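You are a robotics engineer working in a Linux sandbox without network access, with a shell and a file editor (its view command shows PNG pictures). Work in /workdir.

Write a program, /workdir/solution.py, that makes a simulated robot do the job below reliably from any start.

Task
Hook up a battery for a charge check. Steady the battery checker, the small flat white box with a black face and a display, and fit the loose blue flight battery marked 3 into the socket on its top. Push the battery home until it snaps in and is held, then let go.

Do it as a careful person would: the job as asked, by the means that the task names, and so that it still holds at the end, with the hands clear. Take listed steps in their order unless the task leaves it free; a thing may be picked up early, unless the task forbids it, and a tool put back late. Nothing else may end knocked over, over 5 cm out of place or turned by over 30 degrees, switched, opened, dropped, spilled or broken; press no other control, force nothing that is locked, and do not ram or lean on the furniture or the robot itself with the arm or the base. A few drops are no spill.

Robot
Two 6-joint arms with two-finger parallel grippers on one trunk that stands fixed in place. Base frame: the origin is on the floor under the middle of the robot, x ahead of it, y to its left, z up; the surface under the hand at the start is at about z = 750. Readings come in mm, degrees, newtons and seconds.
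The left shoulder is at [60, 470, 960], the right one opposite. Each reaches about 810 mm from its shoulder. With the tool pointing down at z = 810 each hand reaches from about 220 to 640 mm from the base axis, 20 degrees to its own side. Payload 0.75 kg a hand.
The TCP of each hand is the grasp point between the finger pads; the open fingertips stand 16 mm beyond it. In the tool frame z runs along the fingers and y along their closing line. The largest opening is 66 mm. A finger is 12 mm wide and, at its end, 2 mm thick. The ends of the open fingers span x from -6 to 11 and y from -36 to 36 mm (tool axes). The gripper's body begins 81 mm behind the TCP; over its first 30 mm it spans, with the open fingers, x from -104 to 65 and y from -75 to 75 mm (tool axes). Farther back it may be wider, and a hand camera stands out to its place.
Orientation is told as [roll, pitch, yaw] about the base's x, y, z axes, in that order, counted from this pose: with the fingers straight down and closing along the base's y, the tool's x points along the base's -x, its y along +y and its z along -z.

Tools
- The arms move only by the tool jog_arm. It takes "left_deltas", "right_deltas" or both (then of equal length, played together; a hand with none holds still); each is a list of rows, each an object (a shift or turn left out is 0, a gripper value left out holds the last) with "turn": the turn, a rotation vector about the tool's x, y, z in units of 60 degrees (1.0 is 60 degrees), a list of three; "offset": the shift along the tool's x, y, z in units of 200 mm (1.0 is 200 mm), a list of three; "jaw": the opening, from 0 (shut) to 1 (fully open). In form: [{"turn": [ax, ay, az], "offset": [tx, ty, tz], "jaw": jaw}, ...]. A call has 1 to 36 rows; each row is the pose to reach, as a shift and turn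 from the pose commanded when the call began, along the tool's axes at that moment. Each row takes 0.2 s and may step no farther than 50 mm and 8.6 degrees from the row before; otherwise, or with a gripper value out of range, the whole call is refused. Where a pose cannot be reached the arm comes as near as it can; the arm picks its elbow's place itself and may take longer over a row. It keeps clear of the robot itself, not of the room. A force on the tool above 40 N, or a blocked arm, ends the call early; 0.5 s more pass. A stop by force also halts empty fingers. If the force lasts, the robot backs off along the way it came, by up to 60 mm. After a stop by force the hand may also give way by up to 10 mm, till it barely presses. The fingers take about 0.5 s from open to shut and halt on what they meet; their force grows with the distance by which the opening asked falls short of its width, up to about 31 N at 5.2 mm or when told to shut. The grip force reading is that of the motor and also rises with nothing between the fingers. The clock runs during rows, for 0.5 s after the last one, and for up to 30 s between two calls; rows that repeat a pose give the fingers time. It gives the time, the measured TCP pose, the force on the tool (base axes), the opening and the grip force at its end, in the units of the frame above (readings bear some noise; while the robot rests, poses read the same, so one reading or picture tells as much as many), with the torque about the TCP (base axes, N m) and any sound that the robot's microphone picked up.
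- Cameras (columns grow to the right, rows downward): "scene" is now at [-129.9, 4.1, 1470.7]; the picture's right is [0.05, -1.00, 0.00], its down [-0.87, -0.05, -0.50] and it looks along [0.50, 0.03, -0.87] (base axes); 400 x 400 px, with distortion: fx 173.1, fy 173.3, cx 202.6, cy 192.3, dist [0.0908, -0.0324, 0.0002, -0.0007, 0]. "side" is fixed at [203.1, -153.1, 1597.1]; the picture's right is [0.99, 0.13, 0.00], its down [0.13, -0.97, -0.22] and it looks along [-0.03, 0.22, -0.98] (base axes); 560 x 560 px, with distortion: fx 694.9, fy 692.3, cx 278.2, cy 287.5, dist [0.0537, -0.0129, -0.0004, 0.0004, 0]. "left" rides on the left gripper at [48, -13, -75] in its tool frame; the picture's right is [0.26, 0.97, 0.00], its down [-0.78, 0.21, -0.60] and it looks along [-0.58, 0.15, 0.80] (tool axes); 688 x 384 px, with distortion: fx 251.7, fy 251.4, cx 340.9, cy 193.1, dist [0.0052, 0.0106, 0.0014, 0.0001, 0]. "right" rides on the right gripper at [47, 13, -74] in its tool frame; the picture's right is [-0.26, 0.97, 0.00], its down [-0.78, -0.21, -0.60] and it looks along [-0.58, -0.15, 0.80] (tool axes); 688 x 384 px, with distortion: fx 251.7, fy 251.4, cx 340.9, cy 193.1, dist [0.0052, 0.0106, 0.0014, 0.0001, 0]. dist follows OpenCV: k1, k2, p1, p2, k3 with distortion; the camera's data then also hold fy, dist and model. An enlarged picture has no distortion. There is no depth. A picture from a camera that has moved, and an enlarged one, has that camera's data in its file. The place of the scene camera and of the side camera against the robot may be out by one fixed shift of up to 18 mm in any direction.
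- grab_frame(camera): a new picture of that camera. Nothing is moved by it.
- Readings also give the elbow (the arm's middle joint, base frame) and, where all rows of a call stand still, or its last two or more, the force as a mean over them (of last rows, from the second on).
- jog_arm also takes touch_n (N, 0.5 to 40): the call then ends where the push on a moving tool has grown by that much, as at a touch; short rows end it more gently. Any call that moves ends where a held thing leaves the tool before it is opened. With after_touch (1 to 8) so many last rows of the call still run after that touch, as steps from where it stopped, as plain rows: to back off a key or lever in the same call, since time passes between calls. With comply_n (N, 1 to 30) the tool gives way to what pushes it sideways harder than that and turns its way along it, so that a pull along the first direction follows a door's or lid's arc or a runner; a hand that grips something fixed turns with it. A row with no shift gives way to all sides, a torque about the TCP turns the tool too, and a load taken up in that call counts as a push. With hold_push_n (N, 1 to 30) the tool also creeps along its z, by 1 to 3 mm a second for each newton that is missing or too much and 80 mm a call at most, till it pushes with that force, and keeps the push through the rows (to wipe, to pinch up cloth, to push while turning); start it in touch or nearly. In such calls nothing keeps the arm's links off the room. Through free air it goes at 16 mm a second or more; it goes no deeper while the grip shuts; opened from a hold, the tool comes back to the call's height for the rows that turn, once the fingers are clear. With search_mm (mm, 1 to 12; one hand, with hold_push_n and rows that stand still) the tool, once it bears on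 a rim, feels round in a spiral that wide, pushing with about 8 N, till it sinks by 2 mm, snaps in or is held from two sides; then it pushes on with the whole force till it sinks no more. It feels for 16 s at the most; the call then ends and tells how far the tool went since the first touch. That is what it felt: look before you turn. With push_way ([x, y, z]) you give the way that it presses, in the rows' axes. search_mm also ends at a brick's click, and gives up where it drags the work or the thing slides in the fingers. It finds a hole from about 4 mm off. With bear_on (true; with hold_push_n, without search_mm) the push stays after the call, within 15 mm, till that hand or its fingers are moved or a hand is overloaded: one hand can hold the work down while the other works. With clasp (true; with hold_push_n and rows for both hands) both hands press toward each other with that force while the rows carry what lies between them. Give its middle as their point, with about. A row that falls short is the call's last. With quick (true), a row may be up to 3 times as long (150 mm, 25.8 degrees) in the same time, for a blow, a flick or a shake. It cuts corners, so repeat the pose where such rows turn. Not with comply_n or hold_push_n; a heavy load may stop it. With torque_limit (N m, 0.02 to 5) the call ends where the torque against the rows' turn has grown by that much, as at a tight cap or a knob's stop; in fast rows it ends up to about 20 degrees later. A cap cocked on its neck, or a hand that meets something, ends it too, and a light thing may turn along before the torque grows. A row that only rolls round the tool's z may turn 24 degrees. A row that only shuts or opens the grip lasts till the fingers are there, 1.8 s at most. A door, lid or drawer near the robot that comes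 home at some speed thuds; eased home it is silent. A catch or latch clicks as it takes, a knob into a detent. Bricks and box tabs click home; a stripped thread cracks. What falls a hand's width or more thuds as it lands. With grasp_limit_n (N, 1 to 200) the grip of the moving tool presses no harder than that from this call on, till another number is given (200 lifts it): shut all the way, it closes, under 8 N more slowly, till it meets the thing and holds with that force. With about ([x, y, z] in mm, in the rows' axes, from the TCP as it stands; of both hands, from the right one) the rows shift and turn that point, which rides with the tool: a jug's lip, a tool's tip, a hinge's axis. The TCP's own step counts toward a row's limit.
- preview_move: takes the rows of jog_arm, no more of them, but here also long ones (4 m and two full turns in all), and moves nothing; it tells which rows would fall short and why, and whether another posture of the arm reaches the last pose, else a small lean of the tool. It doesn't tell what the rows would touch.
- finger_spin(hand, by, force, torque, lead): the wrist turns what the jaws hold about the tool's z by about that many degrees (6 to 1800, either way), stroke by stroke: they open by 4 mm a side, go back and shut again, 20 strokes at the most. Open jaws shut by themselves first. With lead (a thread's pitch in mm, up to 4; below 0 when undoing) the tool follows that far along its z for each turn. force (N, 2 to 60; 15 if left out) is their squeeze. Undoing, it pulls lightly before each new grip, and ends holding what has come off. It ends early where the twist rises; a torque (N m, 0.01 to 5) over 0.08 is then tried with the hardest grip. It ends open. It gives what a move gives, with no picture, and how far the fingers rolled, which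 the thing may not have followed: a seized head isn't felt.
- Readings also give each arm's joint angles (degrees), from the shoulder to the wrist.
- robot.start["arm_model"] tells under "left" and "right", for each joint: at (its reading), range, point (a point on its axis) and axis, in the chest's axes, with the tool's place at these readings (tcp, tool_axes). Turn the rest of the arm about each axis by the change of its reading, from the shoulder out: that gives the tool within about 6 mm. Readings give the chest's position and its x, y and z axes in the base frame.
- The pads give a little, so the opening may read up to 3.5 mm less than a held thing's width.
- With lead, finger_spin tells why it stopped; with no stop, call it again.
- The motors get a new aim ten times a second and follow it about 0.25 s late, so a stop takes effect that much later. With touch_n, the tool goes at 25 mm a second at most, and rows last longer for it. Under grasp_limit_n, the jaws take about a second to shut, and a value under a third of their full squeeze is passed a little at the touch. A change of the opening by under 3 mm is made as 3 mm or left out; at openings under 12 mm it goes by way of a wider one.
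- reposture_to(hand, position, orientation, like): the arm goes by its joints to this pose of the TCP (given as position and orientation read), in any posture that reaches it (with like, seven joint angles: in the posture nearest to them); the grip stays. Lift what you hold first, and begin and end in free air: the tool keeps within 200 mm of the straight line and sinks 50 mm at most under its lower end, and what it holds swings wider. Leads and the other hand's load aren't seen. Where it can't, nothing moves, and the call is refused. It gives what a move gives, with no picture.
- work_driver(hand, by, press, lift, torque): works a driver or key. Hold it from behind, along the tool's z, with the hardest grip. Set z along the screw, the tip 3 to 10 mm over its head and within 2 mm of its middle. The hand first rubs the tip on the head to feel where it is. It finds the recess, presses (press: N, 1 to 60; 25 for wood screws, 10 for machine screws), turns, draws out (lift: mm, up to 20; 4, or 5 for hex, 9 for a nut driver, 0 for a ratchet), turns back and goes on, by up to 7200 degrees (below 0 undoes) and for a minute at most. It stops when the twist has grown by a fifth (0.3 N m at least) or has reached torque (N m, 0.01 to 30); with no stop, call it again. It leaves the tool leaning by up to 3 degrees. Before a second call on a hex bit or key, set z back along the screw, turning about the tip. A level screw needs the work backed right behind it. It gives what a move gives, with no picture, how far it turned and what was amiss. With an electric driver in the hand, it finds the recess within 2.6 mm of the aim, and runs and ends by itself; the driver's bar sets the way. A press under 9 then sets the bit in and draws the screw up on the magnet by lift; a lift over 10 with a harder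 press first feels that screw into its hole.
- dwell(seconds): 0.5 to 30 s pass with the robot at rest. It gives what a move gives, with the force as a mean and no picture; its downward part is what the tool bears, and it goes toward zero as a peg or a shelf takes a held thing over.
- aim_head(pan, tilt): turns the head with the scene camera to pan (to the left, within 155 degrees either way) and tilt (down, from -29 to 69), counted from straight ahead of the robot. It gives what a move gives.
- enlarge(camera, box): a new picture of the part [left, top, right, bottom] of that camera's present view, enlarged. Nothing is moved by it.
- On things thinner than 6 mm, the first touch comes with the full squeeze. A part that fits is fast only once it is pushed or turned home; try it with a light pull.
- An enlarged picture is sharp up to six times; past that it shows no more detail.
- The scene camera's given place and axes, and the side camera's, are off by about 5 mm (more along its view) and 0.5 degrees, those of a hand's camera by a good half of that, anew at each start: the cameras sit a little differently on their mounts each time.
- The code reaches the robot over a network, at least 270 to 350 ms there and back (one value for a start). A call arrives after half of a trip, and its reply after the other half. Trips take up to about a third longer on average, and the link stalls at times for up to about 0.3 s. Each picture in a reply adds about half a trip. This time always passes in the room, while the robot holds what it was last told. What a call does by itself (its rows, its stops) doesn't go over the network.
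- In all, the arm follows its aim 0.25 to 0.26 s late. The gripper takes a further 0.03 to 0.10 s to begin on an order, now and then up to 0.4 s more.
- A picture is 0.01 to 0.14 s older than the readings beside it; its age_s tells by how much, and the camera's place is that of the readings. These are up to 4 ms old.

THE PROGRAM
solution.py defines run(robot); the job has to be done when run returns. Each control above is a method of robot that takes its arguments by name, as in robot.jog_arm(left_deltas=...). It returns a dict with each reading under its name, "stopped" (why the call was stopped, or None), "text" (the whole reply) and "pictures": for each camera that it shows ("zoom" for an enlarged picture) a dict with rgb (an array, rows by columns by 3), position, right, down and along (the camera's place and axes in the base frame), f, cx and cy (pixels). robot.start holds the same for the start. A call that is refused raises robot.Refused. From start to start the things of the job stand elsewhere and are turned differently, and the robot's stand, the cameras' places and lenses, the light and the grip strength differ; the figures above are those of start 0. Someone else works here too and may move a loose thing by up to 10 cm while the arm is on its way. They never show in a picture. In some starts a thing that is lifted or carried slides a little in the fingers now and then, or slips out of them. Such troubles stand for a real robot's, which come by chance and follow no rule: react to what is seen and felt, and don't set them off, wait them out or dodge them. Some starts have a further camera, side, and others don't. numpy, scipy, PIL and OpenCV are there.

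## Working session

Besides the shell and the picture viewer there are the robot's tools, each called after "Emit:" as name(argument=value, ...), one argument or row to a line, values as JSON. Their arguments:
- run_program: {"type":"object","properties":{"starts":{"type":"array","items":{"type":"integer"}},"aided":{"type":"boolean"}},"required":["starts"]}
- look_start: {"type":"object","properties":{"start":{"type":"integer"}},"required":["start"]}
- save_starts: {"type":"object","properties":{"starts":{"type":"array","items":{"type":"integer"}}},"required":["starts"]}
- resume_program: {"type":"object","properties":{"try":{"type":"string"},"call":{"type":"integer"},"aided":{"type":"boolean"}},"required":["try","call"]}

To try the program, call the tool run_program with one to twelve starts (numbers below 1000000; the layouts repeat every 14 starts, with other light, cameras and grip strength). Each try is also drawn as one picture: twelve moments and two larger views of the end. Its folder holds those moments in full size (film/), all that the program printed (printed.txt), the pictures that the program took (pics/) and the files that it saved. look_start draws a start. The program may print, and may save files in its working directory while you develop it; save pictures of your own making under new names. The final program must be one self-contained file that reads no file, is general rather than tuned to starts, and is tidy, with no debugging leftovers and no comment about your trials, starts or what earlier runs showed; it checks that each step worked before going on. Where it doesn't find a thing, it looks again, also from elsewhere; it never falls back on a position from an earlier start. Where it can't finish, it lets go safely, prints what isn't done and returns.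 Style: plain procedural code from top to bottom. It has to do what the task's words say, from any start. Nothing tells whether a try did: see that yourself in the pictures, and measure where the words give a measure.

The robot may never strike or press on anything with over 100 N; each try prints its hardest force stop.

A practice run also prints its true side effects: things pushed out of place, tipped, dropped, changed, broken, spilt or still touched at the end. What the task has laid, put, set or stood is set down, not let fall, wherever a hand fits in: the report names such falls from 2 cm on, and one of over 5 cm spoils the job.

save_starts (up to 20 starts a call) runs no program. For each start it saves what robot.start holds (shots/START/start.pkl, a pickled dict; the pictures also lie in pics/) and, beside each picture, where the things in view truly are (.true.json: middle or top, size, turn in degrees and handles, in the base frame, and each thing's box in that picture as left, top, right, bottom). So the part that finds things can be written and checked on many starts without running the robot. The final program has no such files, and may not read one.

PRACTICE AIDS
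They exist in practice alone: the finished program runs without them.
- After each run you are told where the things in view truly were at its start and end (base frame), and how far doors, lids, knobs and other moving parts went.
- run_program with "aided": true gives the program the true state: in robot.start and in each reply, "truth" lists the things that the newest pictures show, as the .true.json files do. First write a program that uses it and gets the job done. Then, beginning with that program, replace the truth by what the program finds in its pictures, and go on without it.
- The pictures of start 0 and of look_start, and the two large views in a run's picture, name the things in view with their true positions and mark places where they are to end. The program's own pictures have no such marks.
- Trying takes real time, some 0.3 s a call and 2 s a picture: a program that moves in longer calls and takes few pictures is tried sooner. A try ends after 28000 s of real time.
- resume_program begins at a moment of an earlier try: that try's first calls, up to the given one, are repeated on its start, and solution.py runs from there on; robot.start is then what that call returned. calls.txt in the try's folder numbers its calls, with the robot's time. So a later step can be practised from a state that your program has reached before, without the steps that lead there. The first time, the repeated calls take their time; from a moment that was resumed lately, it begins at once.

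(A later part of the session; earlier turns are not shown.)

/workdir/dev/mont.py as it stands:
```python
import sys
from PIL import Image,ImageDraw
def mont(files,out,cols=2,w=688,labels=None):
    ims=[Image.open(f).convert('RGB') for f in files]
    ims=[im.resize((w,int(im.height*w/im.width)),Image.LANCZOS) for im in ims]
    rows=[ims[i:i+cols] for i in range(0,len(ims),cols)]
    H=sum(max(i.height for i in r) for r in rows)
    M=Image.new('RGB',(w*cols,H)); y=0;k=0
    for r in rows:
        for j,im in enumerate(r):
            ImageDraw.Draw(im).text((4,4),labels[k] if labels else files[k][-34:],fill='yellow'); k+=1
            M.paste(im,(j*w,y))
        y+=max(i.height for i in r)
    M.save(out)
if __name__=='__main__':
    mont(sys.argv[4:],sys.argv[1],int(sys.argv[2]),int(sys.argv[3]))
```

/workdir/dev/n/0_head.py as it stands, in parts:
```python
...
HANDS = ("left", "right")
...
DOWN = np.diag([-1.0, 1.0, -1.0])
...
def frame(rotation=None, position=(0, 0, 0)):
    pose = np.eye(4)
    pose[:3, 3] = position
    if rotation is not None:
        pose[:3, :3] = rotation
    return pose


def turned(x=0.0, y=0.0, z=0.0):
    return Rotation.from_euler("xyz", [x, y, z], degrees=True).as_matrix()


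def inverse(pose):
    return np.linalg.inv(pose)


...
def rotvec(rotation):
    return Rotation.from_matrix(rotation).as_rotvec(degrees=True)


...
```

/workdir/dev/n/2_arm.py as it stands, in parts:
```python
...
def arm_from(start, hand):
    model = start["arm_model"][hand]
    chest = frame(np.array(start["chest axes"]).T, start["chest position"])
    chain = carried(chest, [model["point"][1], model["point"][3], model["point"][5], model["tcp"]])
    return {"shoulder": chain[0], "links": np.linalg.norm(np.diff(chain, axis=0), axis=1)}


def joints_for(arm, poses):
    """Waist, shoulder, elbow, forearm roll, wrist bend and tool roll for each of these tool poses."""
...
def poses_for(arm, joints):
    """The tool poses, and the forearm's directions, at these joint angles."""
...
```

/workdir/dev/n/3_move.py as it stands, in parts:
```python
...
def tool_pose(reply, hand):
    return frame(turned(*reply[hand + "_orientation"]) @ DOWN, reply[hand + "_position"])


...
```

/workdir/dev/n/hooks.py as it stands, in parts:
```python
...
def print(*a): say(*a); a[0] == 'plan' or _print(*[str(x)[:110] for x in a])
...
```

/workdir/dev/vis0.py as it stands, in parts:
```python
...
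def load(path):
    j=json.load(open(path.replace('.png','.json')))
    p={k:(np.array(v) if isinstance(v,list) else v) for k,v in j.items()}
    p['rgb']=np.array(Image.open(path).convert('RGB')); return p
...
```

```bash
cd /workdir; cat dev/n/hooks.py; cat dev/b.sh; cat dev/tr.sh; cat dev/lg.py; cat dev/n/resume.py; ls runs | tail -20
```

```text
# ---- development hooks ----
import pickle, time, os
from PIL import Image
np.set_printoptions(precision=1, suppress=True, linewidth=220)
NOTES = []; LAST = {}
TRACE = open('trace.txt', 'w'); _print = print
def say(*a): _print(*a, file=TRACE, flush=True)
def print(*a): say(*a); a[0] == 'plan' or _print(*[str(x)[:110] for x in a])
def pp(T): return f"{T[:3,3]} {Rotation.from_matrix(T[:3,:3]).as_euler('xyz',degrees=True)}"
def extra(r):
    return [l for l in r['text'].split('\n') if not any(l.startswith(k) for k in ('time','left_','right_','chest','head')) and 'allow a turn' not in l]
class Log:
    def __init__(s, robot):
        s.r = robot; s.start = robot.start; s.L = [('start', {}, s.strip(robot.start))]; s.Refused = robot.Refused
    def strip(s, r):
        d = {k: v for k, v in r.items() if k != 'pictures'}
        d['pictures'] = {c: {a: b for a, b in p.items() if a != 'rgb'} for c, p in r.get('pictures', {}).items()}
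        return d
    def __getattr__(s, n):
        f = getattr(s.r, n)
        def g(**kw):
            r = f(**kw); s.L.append((n, kw, s.strip(r)))
            if n not in ('enlarge', 'grab_frame') and extra(r) != LAST.get('extra', []): LAST['extra'] = extra(r); extra(r) and say('   !', len(s.L)-1, extra(r))
            return r
        return g
def keep(rig, more):
    pickle.dump((len(rig['robot'].L) - 1, {h: {k: v for k, v in rig[h].items() if k != 'lens'} for h in HANDS}, more), open(f"state{len(rig['robot'].L)-1}.pkl", 'wb'))
def note(rig, text):
    pic, fits = LAST['pic'], LAST['fits']
    im = np.ascontiguousarray(pic['rgb'].copy())
    for kind, (pose, score, *_) in fits.items():
        pts = outline(CHECKER if kind == 'C' else BATTERY, carried(inverse(pose), pic['position']))[0][::2]
        for u, v in project(pic, carried(pose, pts)):
            if abs(u) < 5000 and abs(v) < 5000: cv2.circle(im, (int(u*16), int(v*16)), 16, (255, 0, 0) if kind == 'C' else (0, 255, 0), -1, cv2.LINE_AA, 4)
    text = f"{len(NOTES)} c{len(rig['robot'].L)-1} t{rig['reply']['time']:.0f} {text} " + ' '.join(f'{k}{v[1]:.2f}' for k, v in fits.items())
    cv2.putText(im, text, (4, im.shape[0]-8), 0, .6, (255, 255, 0), 1, cv2.LINE_AA)
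    Image.fromarray(im).save(f'note{len(NOTES):03d}.jpg', quality=88)
    NOTES.append((dict(pic, rgb=cv2.imencode('.png', pic['rgb'])[1]), dict(fits), text, {k: v for k, v in rig['reply'].items() if k != 'pictures'}))
    return text
def wrap(name):
    def deco(g):
        f = globals()[name]; globals()[name] = lambda *a, **k: g(f, *a, **k)
    return deco
@wrap('close_up')
def _(f, rig, *a):
    if LAST.get('fits'): report(rig)
    LAST['pic'] = f(rig, *a); LAST['fits'] = {}; LAST['cam'] = a[0]; LAST['rig'] = rig; LAST['tool'] = where(rig, a[0]) if a[0] in HANDS else None; return LAST['pic']
def report(rig):
    fits, tool = LAST['fits'], LAST['tool']
    if not fits: return
    line = note(rig, LAST['cam'])
    if len(fits) == 2:
        S = inverse(fits['C'][0] @ in_socket())
        line += f" C {fits['C'][0][:3,3]} {heading(fits['C'][0]):.1f} rel {pp(S @ fits['B'][0])} tip {carried(S @ tool, TIP)}"
    else:
        pose = list(fits.values())[0][0]; line += ' ' + pp(pose)
        if tool is not None: line += f" tip {carried(inverse(pose) @ tool, TIP)}"
    if len(fits) == 2: line += f" F {np.array(rig['reply'][LAST['cam'] + '_force']) @ fits['C'][0][:3,:3]}" + ' LIT' * bool(LAST.pop('lit', 0))
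    say(line); LAST['fits'] = {}
@wrap('locate')
def _(f, pic, model, expect, span, cover=()):
    r = f(pic, model, expect, span, cover); LAST['fits']['C' if model is CHECKER else 'B'] = (*r, expect, span, cover); return r
@wrap('far_look')
def _(f, rig, camera, model, *a):
    r = f(rig, camera, model, *a); LAST['fits']['C' if model is CHECKER else 'B'] = (*r, *a); report(rig); return r
@wrap('display_lit')
def _(f, pic, checker):
    LAST['lit'] = f(pic, checker); return LAST['lit']
for _n in ('grasp', 'raise_to_carry', 'set_down', 'steady', 'bring_over', 'lay', 'push_home', 'draw_back', 'carry_on'):
    def _g(f, rig, *a, _n=_n, **k):
        say(f'-- {_n} c{len(rig["robot"].L)-1}', *[x for x in a if isinstance(x, (str, tuple))])
        keep(rig, dict(args=a, grasp=rig['grasp'], held=rig.get('held')))
        return f(rig, *a, **k)
    wrap(_n)(_g)
for _n in ('hand_look', 'socket_look'):
    @wrap(_n)
    def _(f, rig, *a, **k):
        try: return f(rig, *a, **k)
        finally: report(rig)
@wrap('run')
def _(f, robot):
    robot = Log(robot); t = time.process_time()
    try: f(robot)
    finally:
        pickle.dump(robot.L, open('log.pkl', 'wb')); pickle.dump(NOTES, open('notes.pkl', 'wb')); print('cpu', round(time.process_time() - t))
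#!/bin/bash
cd /workdir; cat dev/n/[0-4]*.py dev/n/hooks.py > solution.py; python3 -m pyflakes solution.py 2>/dev/null | head; python3 -c "import ast;ast.parse(open('solution.py').read())"
#!/bin/bash
# usage: tr.sh run from to
sed -n "${2:-1},${3:-999}p" /workdir/runs/$1/trace.txt | grep -v " scene " | sed -E 's/ +/ /g; s/\[ /[/g; s/ t[0-9]+ / /; s/left/L/; s/right/R/' | cut -c1-190
import pickle,sys,numpy as np
L=pickle.load(open(f'/workdir/runs/{sys.argv[1]}/log.pkl','rb')); h=sys.argv[4]
for i in range(int(sys.argv[2]),int(sys.argv[3])+1):
    n,kw,r=L[i]
    if h+'_force' in r: print(i,n,[k for k in kw if k!=h+'_deltas'],r['time'],r[h+'_position'],r[h+'_orientation'],'F',r[h+'_force'],'M',r[h+'_moment'],'w',r[h+'_width'],np.round(r[h+'_joint angles'],1).tolist(),r.get('heard',''))
def resume(robot, run, call, start):
    st = pickle.load(open(f'/workdir/shots/{start}/start.pkl', 'rb'))
    n, arms, more = pickle.load(open(f'/workdir/runs/{run}/state{call}.pkl', 'rb'))
    L = pickle.load(open(f'/workdir/runs/{run}/log.pkl', 'rb'))
    rig = {'robot': robot, 'reply': [r for _, _, r in L[:call + 1] if 'left_position' in r][-1], 'head': st['pictures']['scene']}
    for h in HANDS: rig[h] = dict(arms[h], lens=st['pictures'][h])
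    return rig, more
002_start0
003_start5
004_start5
005_start6
006_start3
007_start5
008_start5
009_start0
010_start9
011_start9
012_start9
013_start9
014_start9
015_start9
016_start0
016_start1
017_start0
017_start2
017_start3
017_start4
```

```bash
cd /workdir; dev/tr.sh 017_start2 | head -120
```

```text
-- carry_on c0
13 c18 L B0.00 [297.5 34.1 754.7] [-0. 1.6 94.3] tip [37.5 -40.1 154.6]
14 c21 L B1.00 [292.2 34.3 756. ] [0.1 0.2 -85.8] tip [-4.9 34.6 152.5]
15 c22 L B1.00 [292.6 34.7 751.3] [-0.2 -0.4 -85.8] tip [-2.9 33.6 157.4]
plan R (-90, 12) 27 21 True [-29.7 36.4 29.8] [-130. -23.9 -161.3]
-- grasp c23 R (-90, 12)
16 c26 R B0.78 [290.2 55.8 755.8] [-1.4 -0.2 -89.9] tip [22.1 -0.3 61.9]
17 c28 R B1.00 [292.3 55.6 754.9] [-2.4 0.6 -89.5] tip [-0.5 -6. 27.8]
18 c31 R B1.00 [292.8 55.4 755. ] [-3.1 1.4 -89.6] tip [-0.4 -4.6 14.3]
19 c34 R B1.00 [293.8 55. 754.8] [-3.6 2.3 -89.7] tip [0.9 -4.2 1.9]
20 c37 R B1.00 [294.2 55.3 755.2] [-3.4 2.6 -89.9] tip [0. -3.1 1.3]
-- raise_to_carry c38
21 c42 R B0.93 [326.6 -282.8 822.8] [-3.6 4.6 -119.6] tip [2.9 -3.4 1.1]
-- steady c42 L
22 c44 L C0.35 [287.6 -83.1 759.1] [0.6 1.9 11. ] tip [-11.1 60.6 72.4]
23 c45 L C0.75 [291.9 -112.9 742.9] [0.7 2.6 11. ] tip [-11.4 91.1 88. ]
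Setback: the checker has been moved
-- draw_back c45
-- raise_to_carry c47
-- carry_on c51
26 c54 R B1.00 [324.6 -284.2 795.7] [-4.6 5.6 -119.6] tip [2.8 -3.5 1.8]
plan R (-90, 12) 22 12 True [3.2 38.2 30. ] [-138.5 -38.3 -145. ]
27 c55 R B1.00 [324.7 -284.1 795.5] [-4.9 6. -119.7] tip [2.9 -3.5 2. ]
-- steady c55 L
28 c57 L C0.86 [287.6 -116.3 746.9] [1. 2.6 11. ] tip [-5. 19.5 73.1]
29 c60 L C0.99 [288.4 -113.7 744.5] [1.7 3. 10.8] tip [-3. 23.8 42.5]
30 c63 L C0.96 [289.4 -114.4 743.7] [1.3 2.9 10.9] tip [-0.9 24.6 28.9]
31 c65 L C0.98 [289.2 -114.4 743.7] [1.7 3.1 10.7] tip [0.9 16.8 26.2]
-- bring_over c65
32 c68 R C0.78 B0.92 C [272. -120.2 758.4] 3.9 rel [23.8 -25.7 21.9] [-3.4 0.5 1.2] tip [29. -29.7 23.4] F [-9.9 -8.7 3.7]
-- lay c68
33 c71 R C0.88 B0.90 C [273.3 -121.5 757.5] 3.7 rel [-0.7 -5.5 14.6] [0. 0.3 0.3] tip [4.3 -9.8 15.6] F [4.8 6.6 -10.7]
34 c74 R C0.78 B0.89 C [273.8 -122.1 757.2] 3.6 rel [-0.9 -4. 5.9] [0.7 0.6 -0.2] tip [4.2 -8.5 7.5] F [2.3 1.3 6.1]
35 c77 R C0.79 B0.89 C [273.4 -122.7 757.1] 3.5 rel [0.2 -3.6 4.3] [-0.3 0.1 0.6] tip [5.1 -7.8 5.8] F [-9.4 -8.2 3.7]
36 c80 R C0.84 B0.89 C [273.5 -122.9 757.1] 3.4 rel [-0.7 -2.7 3.9] [-0. -0.2 0.5] tip [4.4 -7.1 5.5] F [9. 10.1 -9.4]
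37 c83 R C0.82 B0.89 C [273.6 -123. 756.9] 3.4 rel [-0.2 -2.1 2.2] [0. 0. -0.1] tip [5. -6.3 3.9] F [-2.4 -2.6 6.2]
-- push_home c83
38 c84 R C0.86 B0.90 C [273.6 -123.1 757. ] 3.4 rel [-0.2 -2.1 2.1] [-0.1 -0. -0.1] tip [5. -6.2 3.8] F [-2.4 -2.6 6.2]
39 c86 R C0.83 B0.88 C [273.8 -123.2 756.8] 3.4 rel [0.1 -1.3 1.5] [0.4 0.1 -0.2] tip [5. -5.7 2.8] F [-8.1 -7.9 11.1]
 ! 87 ['heard: snap']
40 c88 R C0.90 B0.90 C [274.2 -122.9 756.6] 3.7 rel [-0.2 -1.7 0.9] [0.4 0.1 -0.1] tip [5. -6. 2.4] F [-5.2 -9.3 19.4]
41 c92 R C0.78 B0.96 C [273.3 -122.4 757.5] 3.6 rel [0. -1.7 1.4] [0.8 0.1 -0.2] tip [-0.1 -11.8 14.3] F [0.1 0.2 5.5]
Setback: the battery has not snapped in
-- draw_back c92
-- carry_on c98
plan L (-90, -24) 26 33 True [-33.4 -35.5 31.7] [-146.4 -33.4 54.6]
-- steady c102 R
46 c104 R C0.97 [286.6 -124.3 761.4] [2.9 -1.2 2.3] tip [-45.3 -17.8 76.1]
47 c106 R C0.89 [288. -127.1 759.5] [2.1 -1.1 2.3] tip [-33.5 -17. 49.1]
48 c109 R C0.86 [287.7 -128. 758.6] [1.9 -0.9 2.3] tip [-33.8 -20.5 28.5]
49 c111 R C0.90 [288.1 -129.3 758.2] [1.6 -1.6 1.8] tip [-26.1 -13.2 20.9]
-- grasp c111 L (-90, -24)
50 c114 L B0.85 [305.7 -133.4 772.6] [-0.2 1.8 8.9] tip [17.7 13.2 46.3]
51 c117 L B0.82 [305.3 -134.4 769.6] [-0.9 2.7 9.1] tip [-1.2 -2.8 29.5]
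52 c119 L B0.83 [306.7 -134.5 769.1] [-0.9 2. 9.3] tip [-2.1 -2.1 15.4]
53 c122 L B0.83 [308. -134.1 768.2] [1.7 0.4 10.3] tip [-0.6 -3.4 6.1]
54 c125 L B0.81 [306.8 -133.7 767.9] [1.8 0.7 9.7] tip [1.3 -5.5 5.6]
-- lay c126
55 c129 L C0.88 B0.85 C [277.5 -130.7 750.5] 8.0 rel [0.3 -3.5 -0.3] [1.1 -1.4 -0.5] tip [0.4 -11.6 3.6] F [5. -13.6 -2.7] LIT
-- push_home c129
56 c130 L C0.89 B0.81 C [277.4 -130.2 750.4] 7.7 rel [0.2 -5.8 -0.3] [2.9 -1.7 -1.1] tip [0.5 -12. 3.7] F [5.1 -13.6 -2.7]
57 c132 L C0.88 B0.92 C [277.4 -130.4 750.3] 8.0 rel [-0. -2.9 -0.2] [1.6 -2.3 -2.4] tip [-0.2 -10.8 3.9] F [2.3 -6.9 0.5]
58 c134 L C0.89 B0.90 C [277.4 -130.4 750.4] 8.1 rel [-0. -2.7 -0.2] [1.3 -2.2 -2.7] tip [-0.1 -10.8 3.6] F [6.1 -19.5 4.7]
59 c136 L C0.89 B0.90 C [277.5 -130.6 750.4] 8.0 rel [-0. -2.6 -0.1] [1.3 -2.3 -2.8] tip [-0.2 -10.7 3.7] F [3.8 -11.4 7.4]
60 c138 L C0.89 B0.87 C [277.7 -130.8 750.1] 7.8 rel [0.3 -3.7 -0.2] [1.5 -2.3 -2.5] tip [0. -11.4 4. ] F [-6.9 23.6 9.4]
61 c140 L C0.88 B0.81 C [278. -130.8 750.3] 7.4 rel [0.6 -7.3 -0.4] [1.9 -2.8 -1.9] tip [0.1 -13. 3.9] F [-0.6 1.4 10.2]
62 c142 L C0.88 B0.82 C [278.1 -131.5 750.3] 7.2 rel [0.8 -7.4 -0.9] [3.1 -2.1 -0.8] tip [0.4 -13.1 3.7] F [-3.7 11.5 15.4]
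63 c144 L C0.89 B0.77 C [278.4 -132.4 750.1] 6.6 rel [0.9 -3.5 -0.2] [1.5 -2.8 -1.3] tip [0.7 -13.5 4.1] F [1.4 -3.6 15.3]
64 c146 L C0.88 B0.81 C [278.7 -132.7 750. ] 6.4 rel [1. -8.4 -0.6] [1.5 -3.7 -1.2] tip [0.7 -13.6 4. ] F [-1.5 6.6 18.5]
 ! 147 ['heard: snap']
65 c150 L C0.79 B0.79 C [277.9 -131.2 750.2] 7.6 rel [1.1 -5.8 -1. ] [1.3 -1.7 -1.1] tip [-1.2 -2.5 3.9] F [-1.3 2.9 7.8]
Setback: the battery has not snapped in
-- draw_back c150
-- carry_on c157
plan L (-90, -24) 34 34 True [-37.2 -35.2 31.7] [-146.4 -33.4 39.6]
-- steady c161 R
70 c164 R C0.94 [317.9 -73.1 761.3] [2.7 -0.7 3.8] tip [-30.1 -20.3 77.2]
71 c167 R C0.87 [319. -76. 759.] [2. -0.5 3.7] tip [-36. -17.1 48.9]
72 c170 R C0.89 [319.2 -76.8 758.7] [1.8 -0.6 3.7] tip [-34. -20.6 29. ]
73 c172 R C0.88 [319.1 -77.5 757.7] [1.7 -0.7 3.6] tip [-26. -13.4 21.5]
-- grasp c172 L (-90, -24)
74 c174 L B0.91 [336.6 -80.3 770.8] [-2.4 2.8 9.8] tip [-1.1 1. 49.7]
75 c177 L B0.91 [339.1 -79.1 769.7] [-3. 2.2 10. ] tip [-4. -3.7 25.8]
76 c179 L B0.90 [339.5 -78.6 770. ] [-3. 2.3 10. ] tip [-0.3 -5.7 17.1]
77 c181 L B0.80 [340.7 -77.4 770. ] [-2.5 2. 10. ] tip [-1.2 -4.1 4.1]
 ! 182 ['heard: pop']
-- lay c182
78 c185 L C0.93 B0.94 C [310.8 -80.3 751.1] 11.1 rel [-0.4 -2.5 0.8] [2. -2.4 -5.3] tip [-0.8 -6.7 4.7] F [7.6 -16.3 4.4]
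79 c188 L C0.91 B0.90 C [311.4 -80.2 751.5] 11.1 rel [-0.4 -2.4 1.2] [-0.3 -0. 0.1] tip [0.1 -6.6 5.1] F [5.3 -15.1 -0.7]
-- push_home c188
80 c189 L C0.91 B0.92 C [311.4 -80.1 751.5] 11.1 rel [-0.4 -2.4 1.1] [-0.2 -0.2 0.1] tip [0. -6.7 5.1] F [5.3 -15.1 -0.7]
81 c191 L C0.91 B0.93 C [311.5 -79.9 751.5] 11.1 rel [-0.5 -2.3 1.1] [-0.2 -0. 0. ] tip [-0.1 -6.5 5.2] F [2.2 -6.6 2.9]
82 c193 L C0.91 B0.92 C [311.3 -79.7 751.4] 11.1 rel [-0.2 -2.8 1.2] [-0.4 -0.1 -0. ] tip [0.3 -7.3 5.3] F [1.7 -5. 6.4]
83 c195 L C0.92 B0.91 C [311.7 -79.8 751.3] 11.0 rel [0. -3.1 1.1] [-0.7 -0.2 -0. ] tip [0.3 -7.5 5.3] F [-0.6 2. 9.1]
84 c197 L C0.92 B0.94 C [311.9 -80.3 751.4] 10.6 rel [0.3 -3.4 0.9] [-1. -0.5 0.5] tip [0.6 -7.6 5. ] F [-1.6 6. 11.2]
85 c199 L C0.92 B0.92 C [312.7 -81.1 751.4] 9.6 rel [0.2 -2.9 0.6] [-1.2 -0.3 1.4] tip [0.8 -7.3 5.2] F [1.1 -1.9 13. ] LIT
86 c203 L C0.80 B0.83 C [312.8 -80.3 751.6] 10.3 rel [-0.1 -1.9 0.4] [-0.2 0.2 1.3] tip [-4.9 2.9 3.4] F [-0.4 1.5 5.7] LIT
-- draw_back c203
The battery is home and held; the display is lit.
cpu 60
```

```bash
cd /workdir; dev/tr.sh 017_start3 | head -110
```

```text
-- carry_on c0
plan L (90, -12) 34 34 True [-46.3 -28.7 31.7] [-146.4 -33.4 -5.4]
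-- grasp c5 L (90, -12)
4 c7 L B1.00 [296.3 102.3 758.9] [-2.3 1.2 -87.1] tip [5.7 -2.5 57. ]
5 c9 L B1.00 [298.1 101.8 758.7] [-3.2 0.9 -86.9] tip [0.8 -6.2 27.5]
6 c12 L B1.00 [299. 101.4 758.9] [-3.4 0.6 -86.8] tip [-0.2 -3.7 14.7]
7 c15 L B1.00 [299.5 101.4 758.6] [-3.4 0.6 -86.8] tip [-0.3 -2.1 3.7]
-- raise_to_carry c16
8 c20 L B1.00 [307.9 275.8 813.8] [-3.4 0.1 -67.6] tip [0.2 -2.3 3.2]
-- steady c20 R
9 c22 R C0.97 [289. -6.6 761. ] [4. -1.6 73.6] tip [-46.4 -11.8 73.8]
10 c24 R C0.92 [290.7 -6.2 760.8] [4.4 -1.8 73.3] tip [-33.5 -18.2 47.9]
11 c26 R C0.91 [291.9 -6.3 760.4] [4.4 -1.6 73.2] tip [-34.2 -19.1 29.6]
12 c28 R C0.92 [292. -6.1 760.4] [4.5 -1.7 73.2] tip [-28.8 -21.7 26.3]
-- bring_over c28
13 c31 L C0.86 B1.00 C [287.3 -3.2 753.9] 80.5 rel [25.7 -0. 32. ] [-1.4 -0.8 -4.1] tip [25.4 -3.6 36.1] F [12.6 8.6 2.2]
-- lay c31
14 c34 L C0.73 B0.97 C [286.3 -3. 755.6] 80.4 rel [0.4 -7.5 12.8] [0.2 1. -0.3] tip [0.2 -11.3 16.7] F [15.5 10.5 0.8]
15 c37 L C0.74 B1.00 C [287.2 -2.5 755.3] 80.6 rel [0.4 -4.8 7.6] [1.2 0.3 -0. ] tip [0.3 -8.4 11.4] F [5.4 3.1 -4.4]
16 c40 L C0.73 B0.96 C [286.9 -2.2 754.3] 80.7 rel [-1. -1.7 7.3] [-1.8 -1.7 -0.1] tip [-1.4 -5.5 11.7] F [-8.6 -7. -4.9]
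17 c43 L C0.77 B1.00 C [287.9 -2.1 755.4] 80.8 rel [0.7 -2. 2.4] [2.6 1.6 0.1] tip [0.7 -6. 5.9] F [-12.4 -7.2 -5.6]
18 c46 L C0.72 B0.96 C [287.1 -1.9 754.5] 80.9 rel [-1.1 -3. 8.3] [-2.5 -1.5 -0.4] tip [-1.5 -6.7 12.3] F [10.4 5.8 0.8]
19 c49 L C0.77 B1.00 C [288.2 -2.1 755.5] 80.9 rel [1.3 -2. 3. ] [2.5 1.5 0.1] tip [1.4 -5.9 6.5] F [4.6 4.1 -5.9]
Setback: the battery does not line up with the socket
-- draw_back c49
-- raise_to_carry c51
-- carry_on c57
22 c60 L B0.92 [315.3 283.2 814.4] [2.8 0.2 106.5] tip [-0.6 -3.7 3.4]
plan L (90, -12) 34 34 True [-46.3 -28.7 31.7] [-146.4 -33.4 -5.4]
23 c61 L B0.92 [315.4 283.2 814.4] [2.8 0.1 106.5] tip [-0.6 -3.7 3.4]
-- steady c61 R
24 c63 R C0.91 [289.5 -5.1 761. ] [4. -1.3 74.6] tip [-35.5 -19. 74.1]
25 c66 R C0.95 [292.6 -5.3 760.5] [4.1 -1.6 73.9] tip [-36.2 -15.8 39.6]
26 c69 R C0.91 [293. -5.1 760.5] [4.4 -1.5 74.1] tip [-33.6 -20.6 28.2]
27 c71 R C0.94 [293.3 -4.8 760.5] [4.5 -1.7 73.9] tip [-27.7 -22.7 26.1]
-- bring_over c71
28 c73 L C0.86 B0.99 C [289.4 -2.5 753.9] 81.1 rel [33. -3.1 18.8] [-1.5 -0.9 -4.4] tip [33.1 -7.4 22.6] F [13.8 8.9 2. ]
-- lay c73
29 c76 L C0.69 B0.97 C [287.7 -2. 755.3] 80.9 rel [2.2 -6.9 7.6] [0.7 0.5 0.6] tip [2. -10.9 11.4] F [1.2 -0.3 -9.2]
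30 c79 L C0.70 B0.98 C [287.9 -1.8 755.2] 81.0 rel [-0.1 -5.2 5.5] [1. 0.4 0.1] tip [-0.4 -9.3 9.4] F [3.4 2.9 4.3]
31 c82 L C0.73 B1.00 C [287.6 -1.6 754.6] 81.1 rel [0.7 -1.5 4.4] [-1.6 -1.4 0.3] tip [0.8 -5.1 8.1] F [2.8 0.1 -8.8]
32 c85 L C0.75 B1.00 C [288.2 -1.5 755.2] 81.0 rel [0.4 -3. 3.4] [2.2 1.6 -0.1] tip [0.4 -7. 7.1] F [-16.6 -8.9 -5.4]
33 c88 L C0.71 B0.96 C [287.8 -0.9 755.2] 81.2 rel [0. -2.2 1.1] [-2.4 -0.7 -0.1] tip [-0.3 -5.9 5. ] F [4.1 1.2 4.3]
-- push_home c88
34 c89 L C0.72 B0.96 C [290.1 -0.1 742.3] 81.3 rel [-0.2 -2.6 13.1] [3.2 0.5 -0.3] tip [-0.5 -6.8 16.8] F [4.1 0.8 4.3]
35 c93 L C0.89 B0.99 C [287.4 -1.3 754.4] 81.2 rel [1.2 -1.6 0.6] [1.8 0.5 -0.1] tip [7.6 -0.4 18.1] F [-0.8 -0.5 4.3]
Setback: the battery has not snapped in
-- draw_back c93
-- carry_on c100
plan L (90, -12) 34 34 True [-46.3 -28.7 31.7] [-146.4 -33.4 -5.4]
-- steady c104 R
40 c106 R C0.80 [289.4 -4.2 761. ] [3.9 -1.4 74.8] tip [-36. -19.1 74.6]
41 c108 R C0.90 [292.1 -4.1 760.3] [4.3 -1.5 74.4] tip [-33.7 -17.2 47. ]
42 c111 R C0.94 [293.5 -4.4 760.7] [4.1 -1.4 74.3] tip [-34.3 -19.5 28. ]
43 c113 R C0.86 [293.1 -4. 760.6] [4.5 -1.7 74.2] tip [-29.2 -22.2 26.3]
-- grasp c113 L (90, -12)
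44 c116 L B0.89 [292.9 27.1 776.1] [1.8 2. 81.1] tip [4.3 -7.6 55.3]
45 c118 L B1.00 [294.1 27.6 775.3] [1.6 1.4 81.3] tip [-1.7 -0.5 28. ]
46 c120 L B1.00 [294.9 27.5 774.6] [1.7 1.5 81.4] tip [0.5 -1.4 15.7]
47 c123 L B1.00 [295.3 27.3 774.2] [1.9 1.6 81.4] tip [-0.4 -2.4 2.8]
-- lay c124
48 c127 L C0.73 B0.99 C [287.6 -0.7 754.6] 82.3 rel [-0.6 -2. 1.3] [-2.8 0.1 -5.3] tip [-1.1 -4.3 4.1] F [-14. -12.8 -2.7]
49 c130 L C0.82 B0.99 C [287.6 -1.5 755. ] 82.7 rel [0.2 -2.7 1.2] [2.9 -0.2 -0.3] tip [-0.3 -4.9 3.6] F [15.7 10.4 1.1]
-- push_home c130
50 c131 L C0.83 B1.00 C [287.6 -1.4 755.1] 82.7 rel [0. -2.7 1.2] [2.9 0. -0.3] tip [-0.3 -4.9 3.5] F [15.7 10.4 1.1]
51 c133 L C0.82 B1.00 C [287.7 -1.5 755. ] 82.6 rel [-0.1 -2.8 1. ] [2.9 -0.2 -0. ] tip [-0.5 -5.1 3.3] F [10.5 7.3 7. ]
52 c135 L C0.82 B0.99 C [288.2 -1.8 754.9] 82.4 rel [-0.5 -3. 0.6] [2.9 -0.1 0.3] tip [-0.9 -5.2 3. ] F [10.7 7.8 11.4]
 ! 136 ['heard: snap']
53 c137 L C0.82 B1.00 C [289.1 -2.9 755. ] 82.1 rel [0.1 -2.3 -0.4] [3.1 0.5 0.5] tip [-0. -4.7 1.9] F [8.9 8. 15.6]
 ! 139 ['heard: pop']
54 c141 L C0.96 B1.00 C [288.7 -2.2 755.4] 81.8 rel [0.4 -2.2 0.9] [1.1 3.1 -0.9] tip [5.7 -0.5 5.2] F [-1.5 0.3 4.1]
Setback: the battery has not snapped in
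-- draw_back c141
-- carry_on c148
plan L (90, -12) 34 34 True [-46.3 -28.7 31.7] [-146.4 -33.4 -5.4]
-- steady c152 R
59 c154 R C0.80 [289.6 -0.6 761.3] [3.5 -1.5 75.5] tip [-35.7 -19.7 74.5]
60 c156 R C0.86 [291.9 -0.5 760.6] [4.4 -1.5 75. ] tip [-33.9 -17.7 48.5]
61 c159 R C0.94 [293. -0.3 760.6] [4.3 -1.5 74.8] tip [-34.8 -20.1 27.2]
62 c161 R C0.91 [293.2 0.1 760.5] [4.6 -1.2 75. ] tip [-29. -21.7 26.3]
-- grasp c161 L (90, -12)
63 c164 L B0.93 [293.1 30. 776. ] [1. 1.3 79.2] tip [3. -1.4 55.1]
64 c166 L B1.00 [293.8 30.2 775.4] [1.2 1.2 79.3] tip [-2.1 -1.5 28.5]
65 c168 L B1.00 [294.4 29.9 774.6] [1.6 1.4 79.4] tip [0.4 -1.8 15.2]
66 c171 L B1.00 [295.2 30. 774.6] [1.6 1.3 79.5] tip [-0.7 -0.5 2. ]
-- lay c172
67 c175 L C0.83 B1.00 C [287. 3.2 754. ] 83.4 rel [-1.1 -2.2 2.7] [-2.7 -0.5 -5.8] tip [-1.4 -2.5 4.9] F [-16.9 -11.8 -3.5]
68 c178 L C0.80 B0.99 C [286.3 2.9 754.8] 83.4 rel [0.4 -1.9 1.7] [-0.1 1. 0.1] tip [0.3 -2.1 4.2] F [12.2 7.1 3.1]
-- push_home c178
69 c179 L C0.81 B1.00 C [287.6 3.2 755.2] 83.5 rel [0.1 -2.2 0.7] [3.4 2. 0.2] tip [0.3 -2.4 3.1] F [12.3 6.9 3.3]
70 c181 L C0.80 B1.00 C [287.5 3.2 755.2] 83.5 rel [-0.6 -2.7 0.4] [3.1 2.2 0.2] tip [-0.6 -3.4 2.6] F [7.5 5.3 8.8]
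71 c183 L C0.80 B1.00 C [287.9 3.1 755.2] 83.4 rel [-0.8 -3. 0.1] [3. 2.2 0.2] tip [-1. -3.3 2.3] F [7.2 5.8 12.5]
 ! 184 ['heard: snap']
72 c185 L C0.79 B0.99 C [289.1 1.9 755.1] 83.1 rel [-0.1 -2.4 -0.8] [3. 2.3 0.4] tip [-0.4 -2.8 1.6] F [9.3 5.9 18. ] LIT
 ! 187 ['heard: pop']
73 c189 L C0.90 B1.00 C [286.4 3.3 755.2] 83.6 rel [0.3 -2.1 0.9] [1.4 3.3 -2.2] tip [5.9 0.7 4.6] F [0. 0.5 4. ]
Setback: the battery has not snapped in
-- draw_back c189
-- carry_on c196
plan L (90, -12) 34 34 True [-46.3 -28.7 31.7] [-146.4 -33.4 -5.4]
-- steady c200 R
78 c202 R C0.71 [286.9 5.2 761.4] [2.9 -1.7 77.2] tip [-35.4 -20.4 73.7]
79 c205 R C0.87 [289.2 5.2 761. ] [4.2 -1.8 76.8] tip [-32.5 -16.5 48.7]
80 c208 R C0.93 [290.3 5.6 760.8] [4.3 -1.6 76.7] tip [-34.2 -20.2 28.6]
81 c210 R C0.89 [290.5 5.6 760.6] [4.4 -1.6 76.8] tip [-29.8 -20.6 26.2]
-- grasp c210 L (90, -12)
82 c213 L B0.86 [289.5 36.5 774.9] [0.7 1.5 80.6] tip [5.1 -1.8 56.6]
83 c215 L B1.00 [290.8 36.7 775.3] [0.9 0.9 80.7] tip [-3. -0.2 26.5]
84 c217 L B1.00 [291.4 36.4 774.8] [1.3 1. 80.8] tip [-0.1 -2.4 15.2]
85 c220 L B1.00 [291.8 36.4 774.6] [1.7 1. 80.8] tip [-0.9 -2.9 3.4]
```

```bash
cd /workdir; python3 dev/lg.py 017_start3 130 141 left; echo; python3 dev/lg.py 017_start3 182 189 left; echo;  python3 dev/lg.py 017_start3 34 49 left
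```

```text
132 jog_arm [] 240.9 [288.8, 25.5, 793.8] [-0.4, 9.4, 172.7] F [-5.9, 11.2, 7.2] M [0.33, 0.11, 0.01] w 18.8 [66.0, 38.6, 0.0, 85.0, -10.5, 52.3, -115.2] 
134 jog_arm [] 243.2 [289.4, 24.8, 793.3] [-0.3, 9.5, 172.8] F [-6.3, 11.4, 11.6] M [0.5, 0.24, 0.11] w 18.8 [66.0, 38.7, 0.0, 85.0, -10.5, 52.1, -115.0] 
136 jog_arm [] 245.6 [289.9, 24.6, 792.5] [-0.2, 9.6, 172.8] F [-6.8, 9.6, 15.8] M [0.5, 0.26, 0.04] w 18.8 [66.0, 38.8, 0.0, 84.9, -10.6, 51.9, -115.0] snap
138 jog_arm [] 248.2 [290.5, 24.2, 787.1] [-0.2, 9.7, 172.6] F [-1.6, 2.0, 8.3] M [0.34, 0.22, 0.05] w 29.6 [66.0, 39.5, 0.0, 84.9, -10.8, 51.1, -115.0] 
139 jog_arm [] 250.0 [287.9, 30.6, 797.7] [-2.1, 8.6, 172.4] F [-1.6, 3.0, -8.4] M [-0.35, -0.2, -0.1] w 30.0 [66.0, 38.4, 0.0, 84.5, -10.4, 54.8, -115.7] pop
140 reposture_to ['hand', 'position', 'orientation', 'like'] 251.1 [287.6, 30.9, 796.1] [-2.3, 8.4, 172.4] F [-0.3, -1.5, 4.1] M [0.14, -0.02, -0.04] w 30.0 [66.0, 38.6, 0.0, 84.5, -10.3, 54.8, -115.7] 

182 jog_arm [] 330.8 [286.6, 29.9, 793.3] [0.8, 9.4, 173.6] F [-5.1, 7.5, 12.7] M [0.46, 0.18, 0.11] w 18.8 [65.9, 37.4, 0.0, 87.6, -10.1, 50.0, -114.5] 
184 jog_arm [] 334.0 [287.3, 29.5, 792.4] [0.9, 9.6, 173.6] F [-5.0, 9.5, 18.2] M [0.58, 0.21, 0.11] w 18.8 [65.8, 37.5, 0.0, 87.6, -10.3, 49.7, -114.4] snap
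186 jog_arm [] 337.4 [287.1, 29.7, 786.5] [0.6, 9.5, 173.4] F [-3.8, 8.2, 9.6] M [0.26, 0.1, 0.06] w 30.0 [65.8, 38.2, 0.0, 87.5, -10.4, 49.3, -114.4] 
187 jog_arm [] 339.3 [283.7, 36.6, 797.1] [-1.4, 8.0, 173.3] F [-1.1, 1.7, -8.9] M [-0.4, -0.23, -0.1] w 30.0 [65.8, 37.2, 0.0, 87.0, -9.5, 53.3, -115.3] pop
188 reposture_to ['hand', 'position', 'orientation', 'like'] 340.4 [283.3, 37.0, 795.5] [-1.6, 7.9, 173.3] F [-0.3, 0.0, 4.0] M [0.11, -0.03, 0.01] w 30.0 [65.9, 37.4, 0.0, 87.0, -9.6, 53.4, -115.2] 

35 jog_arm [] 66.4 [292.8, 24.2, 800.0] [-0.9, 10.9, 170.2] F [-6.7, 17.5, 2.0] M [-0.4, -0.05, -0.06] w 18.8 [66.2, 38.1, 0.0, 84.9, -12.1, 52.4, -116.5] 
36 jog_arm [] 68.0 [292.5, 24.1, 802.2] [-1.2, 10.8, 170.7] F [-2.2, 6.0, -4.2] M [-0.4, -0.22, -0.13] w 18.8 [66.3, 38.1, 0.0, 84.4, -12.2, 53.2, -116.0] 
38 jog_arm [] 71.0 [290.0, 23.0, 800.0] [-1.3, 12.1, 170.9] F [8.1, -16.1, -4.2] M [0.37, 0.21, 0.11] w 18.8 [67.1, 38.0, 0.0, 85.2, -13.9, 52.2, -113.8] 
39 jog_arm [] 72.5 [289.7, 24.0, 800.2] [-1.5, 12.1, 170.6] F [5.3, -9.6, -5.2] M [-0.41, -0.11, -0.05] w 18.8 [67.1, 38.0, 0.0, 85.3, -14.0, 52.3, -114.0] 
41 jog_arm [] 75.5 [291.4, 25.0, 797.5] [-0.2, 10.4, 170.7] F [7.5, -17.4, -4.7] M [0.45, 0.06, 0.05] w 18.8 [66.0, 37.9, 0.0, 85.7, -11.4, 51.3, -116.5] 
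42 jog_arm [] 77.0 [290.7, 25.9, 796.9] [0.1, 10.1, 171.2] F [5.1, -13.3, -5.9] M [0.3, 0.04, -0.03] w 18.8 [65.9, 37.8, 0.0, 86.0, -10.9, 51.0, -116.5] 
44 jog_arm [] 80.0 [290.3, 24.9, 800.4] [-1.4, 12.6, 170.8] F [-0.7, 4.8, -7.7] M [-0.45, -0.01, -0.06] w 18.8 [67.2, 37.7, 0.0, 85.8, -14.6, 51.8, -113.3] 
45 jog_arm [] 81.7 [290.8, 24.1, 801.0] [-1.4, 12.8, 170.5] F [-4.0, 11.2, 1.0] M [-0.16, -0.13, -0.05] w 18.8 [67.2, 37.7, 0.0, 85.8, -14.8, 51.7, -113.4] 
47 jog_arm [] 84.7 [291.3, 25.5, 797.6] [0.1, 10.5, 171.3] F [1.5, -6.7, 3.4] M [0.43, 0.05, 0.06] w 18.8 [66.0, 37.7, 0.0, 86.0, -11.4, 50.9, -115.9] 
48 jog_arm [] 86.4 [290.9, 26.5, 797.6] [-0.1, 10.2, 171.2] F [-3.3, 5.3, -5.8] M [-0.41, -0.17, -0.1] w 18.8 [65.9, 37.7, 0.0, 86.0, -11.1, 51.3, -116.4] 
```

```bash
cd /workdir; python3 dev/mont.py /tmp/m.jpg 2 1300 runs/017_start3/note0{52,53,54,72,73}.jpg runs/017_start2/note040.jpg runs/017_start2/note041.jpg runs/017_start2/note064.jpg
```

```text
(no output)
```

View /tmp/m.jpg

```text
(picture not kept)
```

```bash
cd /workdir; cat > dev/k1.py <<'E'
import pickle,sys,numpy as np,glob
src=''.join(open(f).read() for f in sorted(glob.glob('/workdir/dev/n/[0-4]*.py'))); exec(src)
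np.set_printoptions(precision=2,suppress=True,linewidth=200)
def jac(arm,q):
    P=poses_for(arm,np.vstack([q,q+0.01*np.eye(6)]))[0]
    return np.array([np.r_[(p[:3,3]-P[0][:3,3])/1000, np.radians(rotvec(p[:3,:3]@P[0][:3,:3].T))] for p in P[1:]]).T/np.radians(0.01)
for run in sys.argv[1:]:
    L=pickle.load(open(f'/workdir/runs/{run}/log.pkl','rb'))
    st=L[0][2]
    for h in HANDS:
        arm=arm_from(st,h); aim=tool_pose(st,h); ok=True; D=[];T=[]
        for i,(n,kw,r) in enumerate(L[1:],1):
            if n=='reposture_to' and kw['hand']==h:
                aim=frame(turned(*kw['orientation'])@DOWN,kw['position']); ok=True
            elif n=='jog_arm' and h+'_deltas' in kw:
                row=kw[h+'_deltas'][-1]
                aim=aim@frame(Rotation.from_rotvec(np.array(row['turn'])*60,degrees=True).as_matrix(),np.array(row['offset'])*200)
                if 'hold_push_n' in kw or r['stopped'] or 'out of reach' in r['text']: ok=False
            else: continue
            if ok:
                qa,q=joints_for(arm,[aim,tool_pose(r,h)])
                D.append(qa-q); T.append(jac(arm,q).T@np.r_[r[h+'_force'],r[h+'_moment']])
        D=np.array(D);T=np.array(T)
        out=[]
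        for j in range(6):
            A=np.c_[D[:,j],np.ones(len(D))]; w=np.ones(len(D))
            for _ in range(5):
                c=np.linalg.lstsq(A*w[:,None],T[:,j]*w,rcond=None)[0]; res=T[:,j]-A@c; w=1/np.sqrt(1+(res/(np.median(abs(res))*2+1e-6))**2)
            out.append(f'K{c[0]:.2f} b{c[1]:.2f} r{np.median(abs(res/c[0])):.2f}')
        print(run,h,len(D),' | '.join(out)); print('    lead 10/90',np.percentile(D,10,0),np.percentile(D,90,0))
E
python3 dev/k1.py 016_start1 017_start2 017_start3 017_start4 017_start0
```

```text
016_start1 left 43 K-2.30 b-0.07 r0.08 | K-1.77 b0.62 r0.42 | K-5.81 b-0.22 r0.19 | K-0.03 b-0.00 r5.56 | K-1.60 b0.24 r0.57 | K0.03 b-0.02 r1.84
    lead 10/90 [-0.2  -0.52 -0.57 -1.57 -0.48 -0.36] [0.21 1.65 0.29 0.23 0.12 1.2 ]
016_start1 right 12 K6.96 b0.20 r0.06 | K-0.57 b0.31 r1.06 | K-6.83 b-3.07 r0.19 | K0.23 b0.03 r2.20 | K-1.30 b-0.03 r1.94 | K0.04 b0.03 r1.05
    lead 10/90 [-0.12  0.17 -1.04 -0.39 -0.2  -0.1 ] [0.19 2.07 0.02 0.42 0.39 0.31]
017_start2 left 65 K-1.47 b0.02 r0.24 | K-2.17 b3.19 r0.90 | K-5.67 b-1.57 r0.23 | K0.02 b-0.07 r5.74 | K-0.42 b0.08 r3.15 | K0.01 b0.02 r3.84
    lead 10/90 [-0.22 -0.6  -0.85 -0.36 -0.56 -0.3 ] [0.19 1.81 0.39 0.36 0.39 0.38]
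017_start2 right 51 K-1.04 b0.04 r0.31 | K-2.02 b1.58 r0.37 | K-6.26 b-1.28 r0.12 | K-0.13 b0.03 r1.20 | K-0.07 b0.10 r14.03 | K-0.01 b-0.01 r4.17
    lead 10/90 [-0.13 -0.49 -0.53 -0.23 -0.49 -0.56] [0.22 2.27 0.3  0.73 0.28 0.37]
017_start3 left 152 K-1.60 b0.09 r0.18 | K-1.33 b1.23 r1.26 | K-6.99 b-1.43 r0.18 | K-0.03 b-0.03 r4.63 | K-1.68 b0.29 r0.86 | K-0.06 b0.01 r0.65
    lead 10/90 [-0.32 -0.32 -0.8  -0.42 -0.53 -0.31] [0.24 2.4  0.2  0.2  0.35 0.38]
017_start3 right 43 K3.51 b0.78 r0.18 | K-0.68 b1.08 r0.99 | K-6.87 b-1.14 r0.13 | K-0.29 b-0.12 r2.26 | K-6.14 b0.34 r0.22 | K-0.11 b-0.01 r0.47
    lead 10/90 [-0.16  0.15 -0.65 -0.19 -0.26 -0.46] [0.18 1.77 0.17 0.59 0.23 0.37]
017_start4 left 54 K-1.70 b-0.09 r0.14 | K-1.20 b1.08 r1.45 | K-5.22 b-0.33 r0.32 | K-0.08 b-0.04 r0.93 | K1.08 b0.12 r1.39 | K-0.02 b0.01 r1.99
    lead 10/90 [-0.21 -0.66 -0.72 -0.86 -0.63 -0.19] [0.15 2.13 0.51 0.25 0.3  0.67]
017_start4 right 14 K-1.19 b0.09 r0.14 | K-2.54 b1.67 r0.20 | K-5.18 b-0.95 r0.12 | K-0.27 b0.10 r0.98 | K-0.28 b0.19 r1.39 | K0.01 b-0.03 r2.89
    lead 10/90 [-0.25 -0.69 -0.75 -0.26 -0.45 -0.63] [0.29 1.51 0.47 0.52 0.46 0.45]
017_start0 left 60 K-0.58 b-0.01 r0.37 | K-1.75 b1.52 r0.50 | K-4.71 b-0.88 r0.25 | K-0.11 b0.00 r0.94 | K-1.54 b0.04 r0.56 | K-0.00 b-0.00 r14.35
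    lead 10/90 [-0.12 -0.03 -0.72 -0.52 -0.33 -0.22] [0.18 1.86 0.3  0.14 0.28 0.4 ]
017_start0 right 98 K-2.17 b0.10 r0.14 | K-2.23 b1.89 r0.41 | K-5.28 b-0.95 r0.19 | K0.46 b0.08 r0.43 | K-1.44 b0.52 r0.66 | K-0.10 b-0.03 r0.60
    lead 10/90 [-0.38 -0.88 -0.83 -0.34 -0.73 -0.52] [0.17 2.83 0.27 0.38 0.23 0.58]
```

```bash
cd /workdir; cat > dev/k2.py <<'E'
import pickle,sys,numpy as np,glob
src=''.join(open(f).read() for f in sorted(glob.glob('/workdir/dev/n/[0-4]*.py'))); exec(src)
np.set_printoptions(precision=1,suppress=True,linewidth=200)
def pp(T): return f"{T[:3,3]} {Rotation.from_matrix(T[:3,:3]).as_euler('xyz',degrees=True)}"
N=pickle.load(open(f'/workdir/runs/{sys.argv[1]}/notes.pkl','rb'))
for i in range(int(sys.argv[2]),int(sys.argv[3])+1):
    pic,fits,text,reply=N[i]; h=text.split()[3]
    if len(fits)==2: print(text,'C',pp(fits['C'][0]),'held',pp(inverse(fits['B'][0])@tool_pose(reply,h)))
E
python3 dev/k2.py 017_start3 13 35
```

```text
13 c31 t59 left C0.86 B1.00 C [287.3  -3.2 753.9] [ 2.   0.4 80.5] held [ 0.   4.7 18.5] [-180.   -12.5  -89.9]
14 c34 t63 left C0.73 B0.97 C [286.3  -3.  755.6] [ 1.8 -0.9 80.4] held [-0.2  4.5 18.4] [179.8 -12.5 -89.7]
15 c37 t68 left C0.74 B1.00 C [287.2  -2.5 755.3] [ 0.6 -1.6 80.6] held [-0.1  4.8 18.4] [179.9 -12.6 -89.6]
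16 c40 t72 left C0.73 B0.96 C [286.9  -2.2 754.3] [ 2.4  0.1 80.7] held [-0.2  4.5 18.8] [179.9 -12.7 -89.7]
17 c43 t77 left C0.77 B1.00 C [287.9  -2.1 755.4] [-0.  -1.4 80.8] held [-0.1  4.5 18.2] [-179.9  -12.7  -89.7]
18 c46 t82 left C0.72 B0.96 C [287.1  -1.9 754.5] [ 2.3  0.1 80.9] held [-0.3  4.6 18.4] [-180.   -12.7  -89.6]
19 c49 t86 left C0.77 B1.00 C [288.2  -2.1 755.5] [-0.  -1.4 80.9] held [-0.1  4.7 18.2] [-179.8  -12.7  -89.7]
28 c73 t134 left C0.86 B0.99 C [289.4  -2.5 753.9] [ 1.9  0.3 81.1] held [ 0.5  4.  18.2] [179.8 -12.6 -89.4]
29 c76 t138 left C0.69 B0.97 C [287.7  -2.  755.3] [ 1.5 -0.8 80.9] held [-0.3  4.3 18.4] [179.8 -12.5 -89.4]
30 c79 t143 left C0.70 B0.98 C [287.9  -1.8 755.2] [ 0.5 -1.3 81. ] held [-0.3  4.3 18.5] [179.7 -12.6 -89.4]
31 c82 t148 left C0.73 B1.00 C [287.6  -1.6 754.6] [ 2.4  0.1 81.1] held [ 0.   4.7 18.1] [180.  -12.7 -89.5]
32 c85 t152 left C0.75 B1.00 C [288.2  -1.5 755.2] [ 0.3 -1.3 81. ] held [-0.2  4.5 18.3] [179.9 -12.6 -89.5]
33 c88 t157 left C0.71 B0.96 C [287.8  -0.9 755.2] [ 2.7 -0.9 81.2] held [-0.4  4.5 18.2] [179.9 -12.6 -89.5]
34 c89 t157 left C0.72 B0.96 C [290.1  -0.1 742.3] [-2.8 -2.1 81.3] held [-0.4  4.4 18.4] [179.9 -12.7 -89.4]
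35 c93 t165 left C0.89 B0.99 C [287.4  -1.3 754.4] [ 2.4  0.2 81.2] held [ 5.  10.8 31.5] [-175.2  -15.4  -90.4]
```

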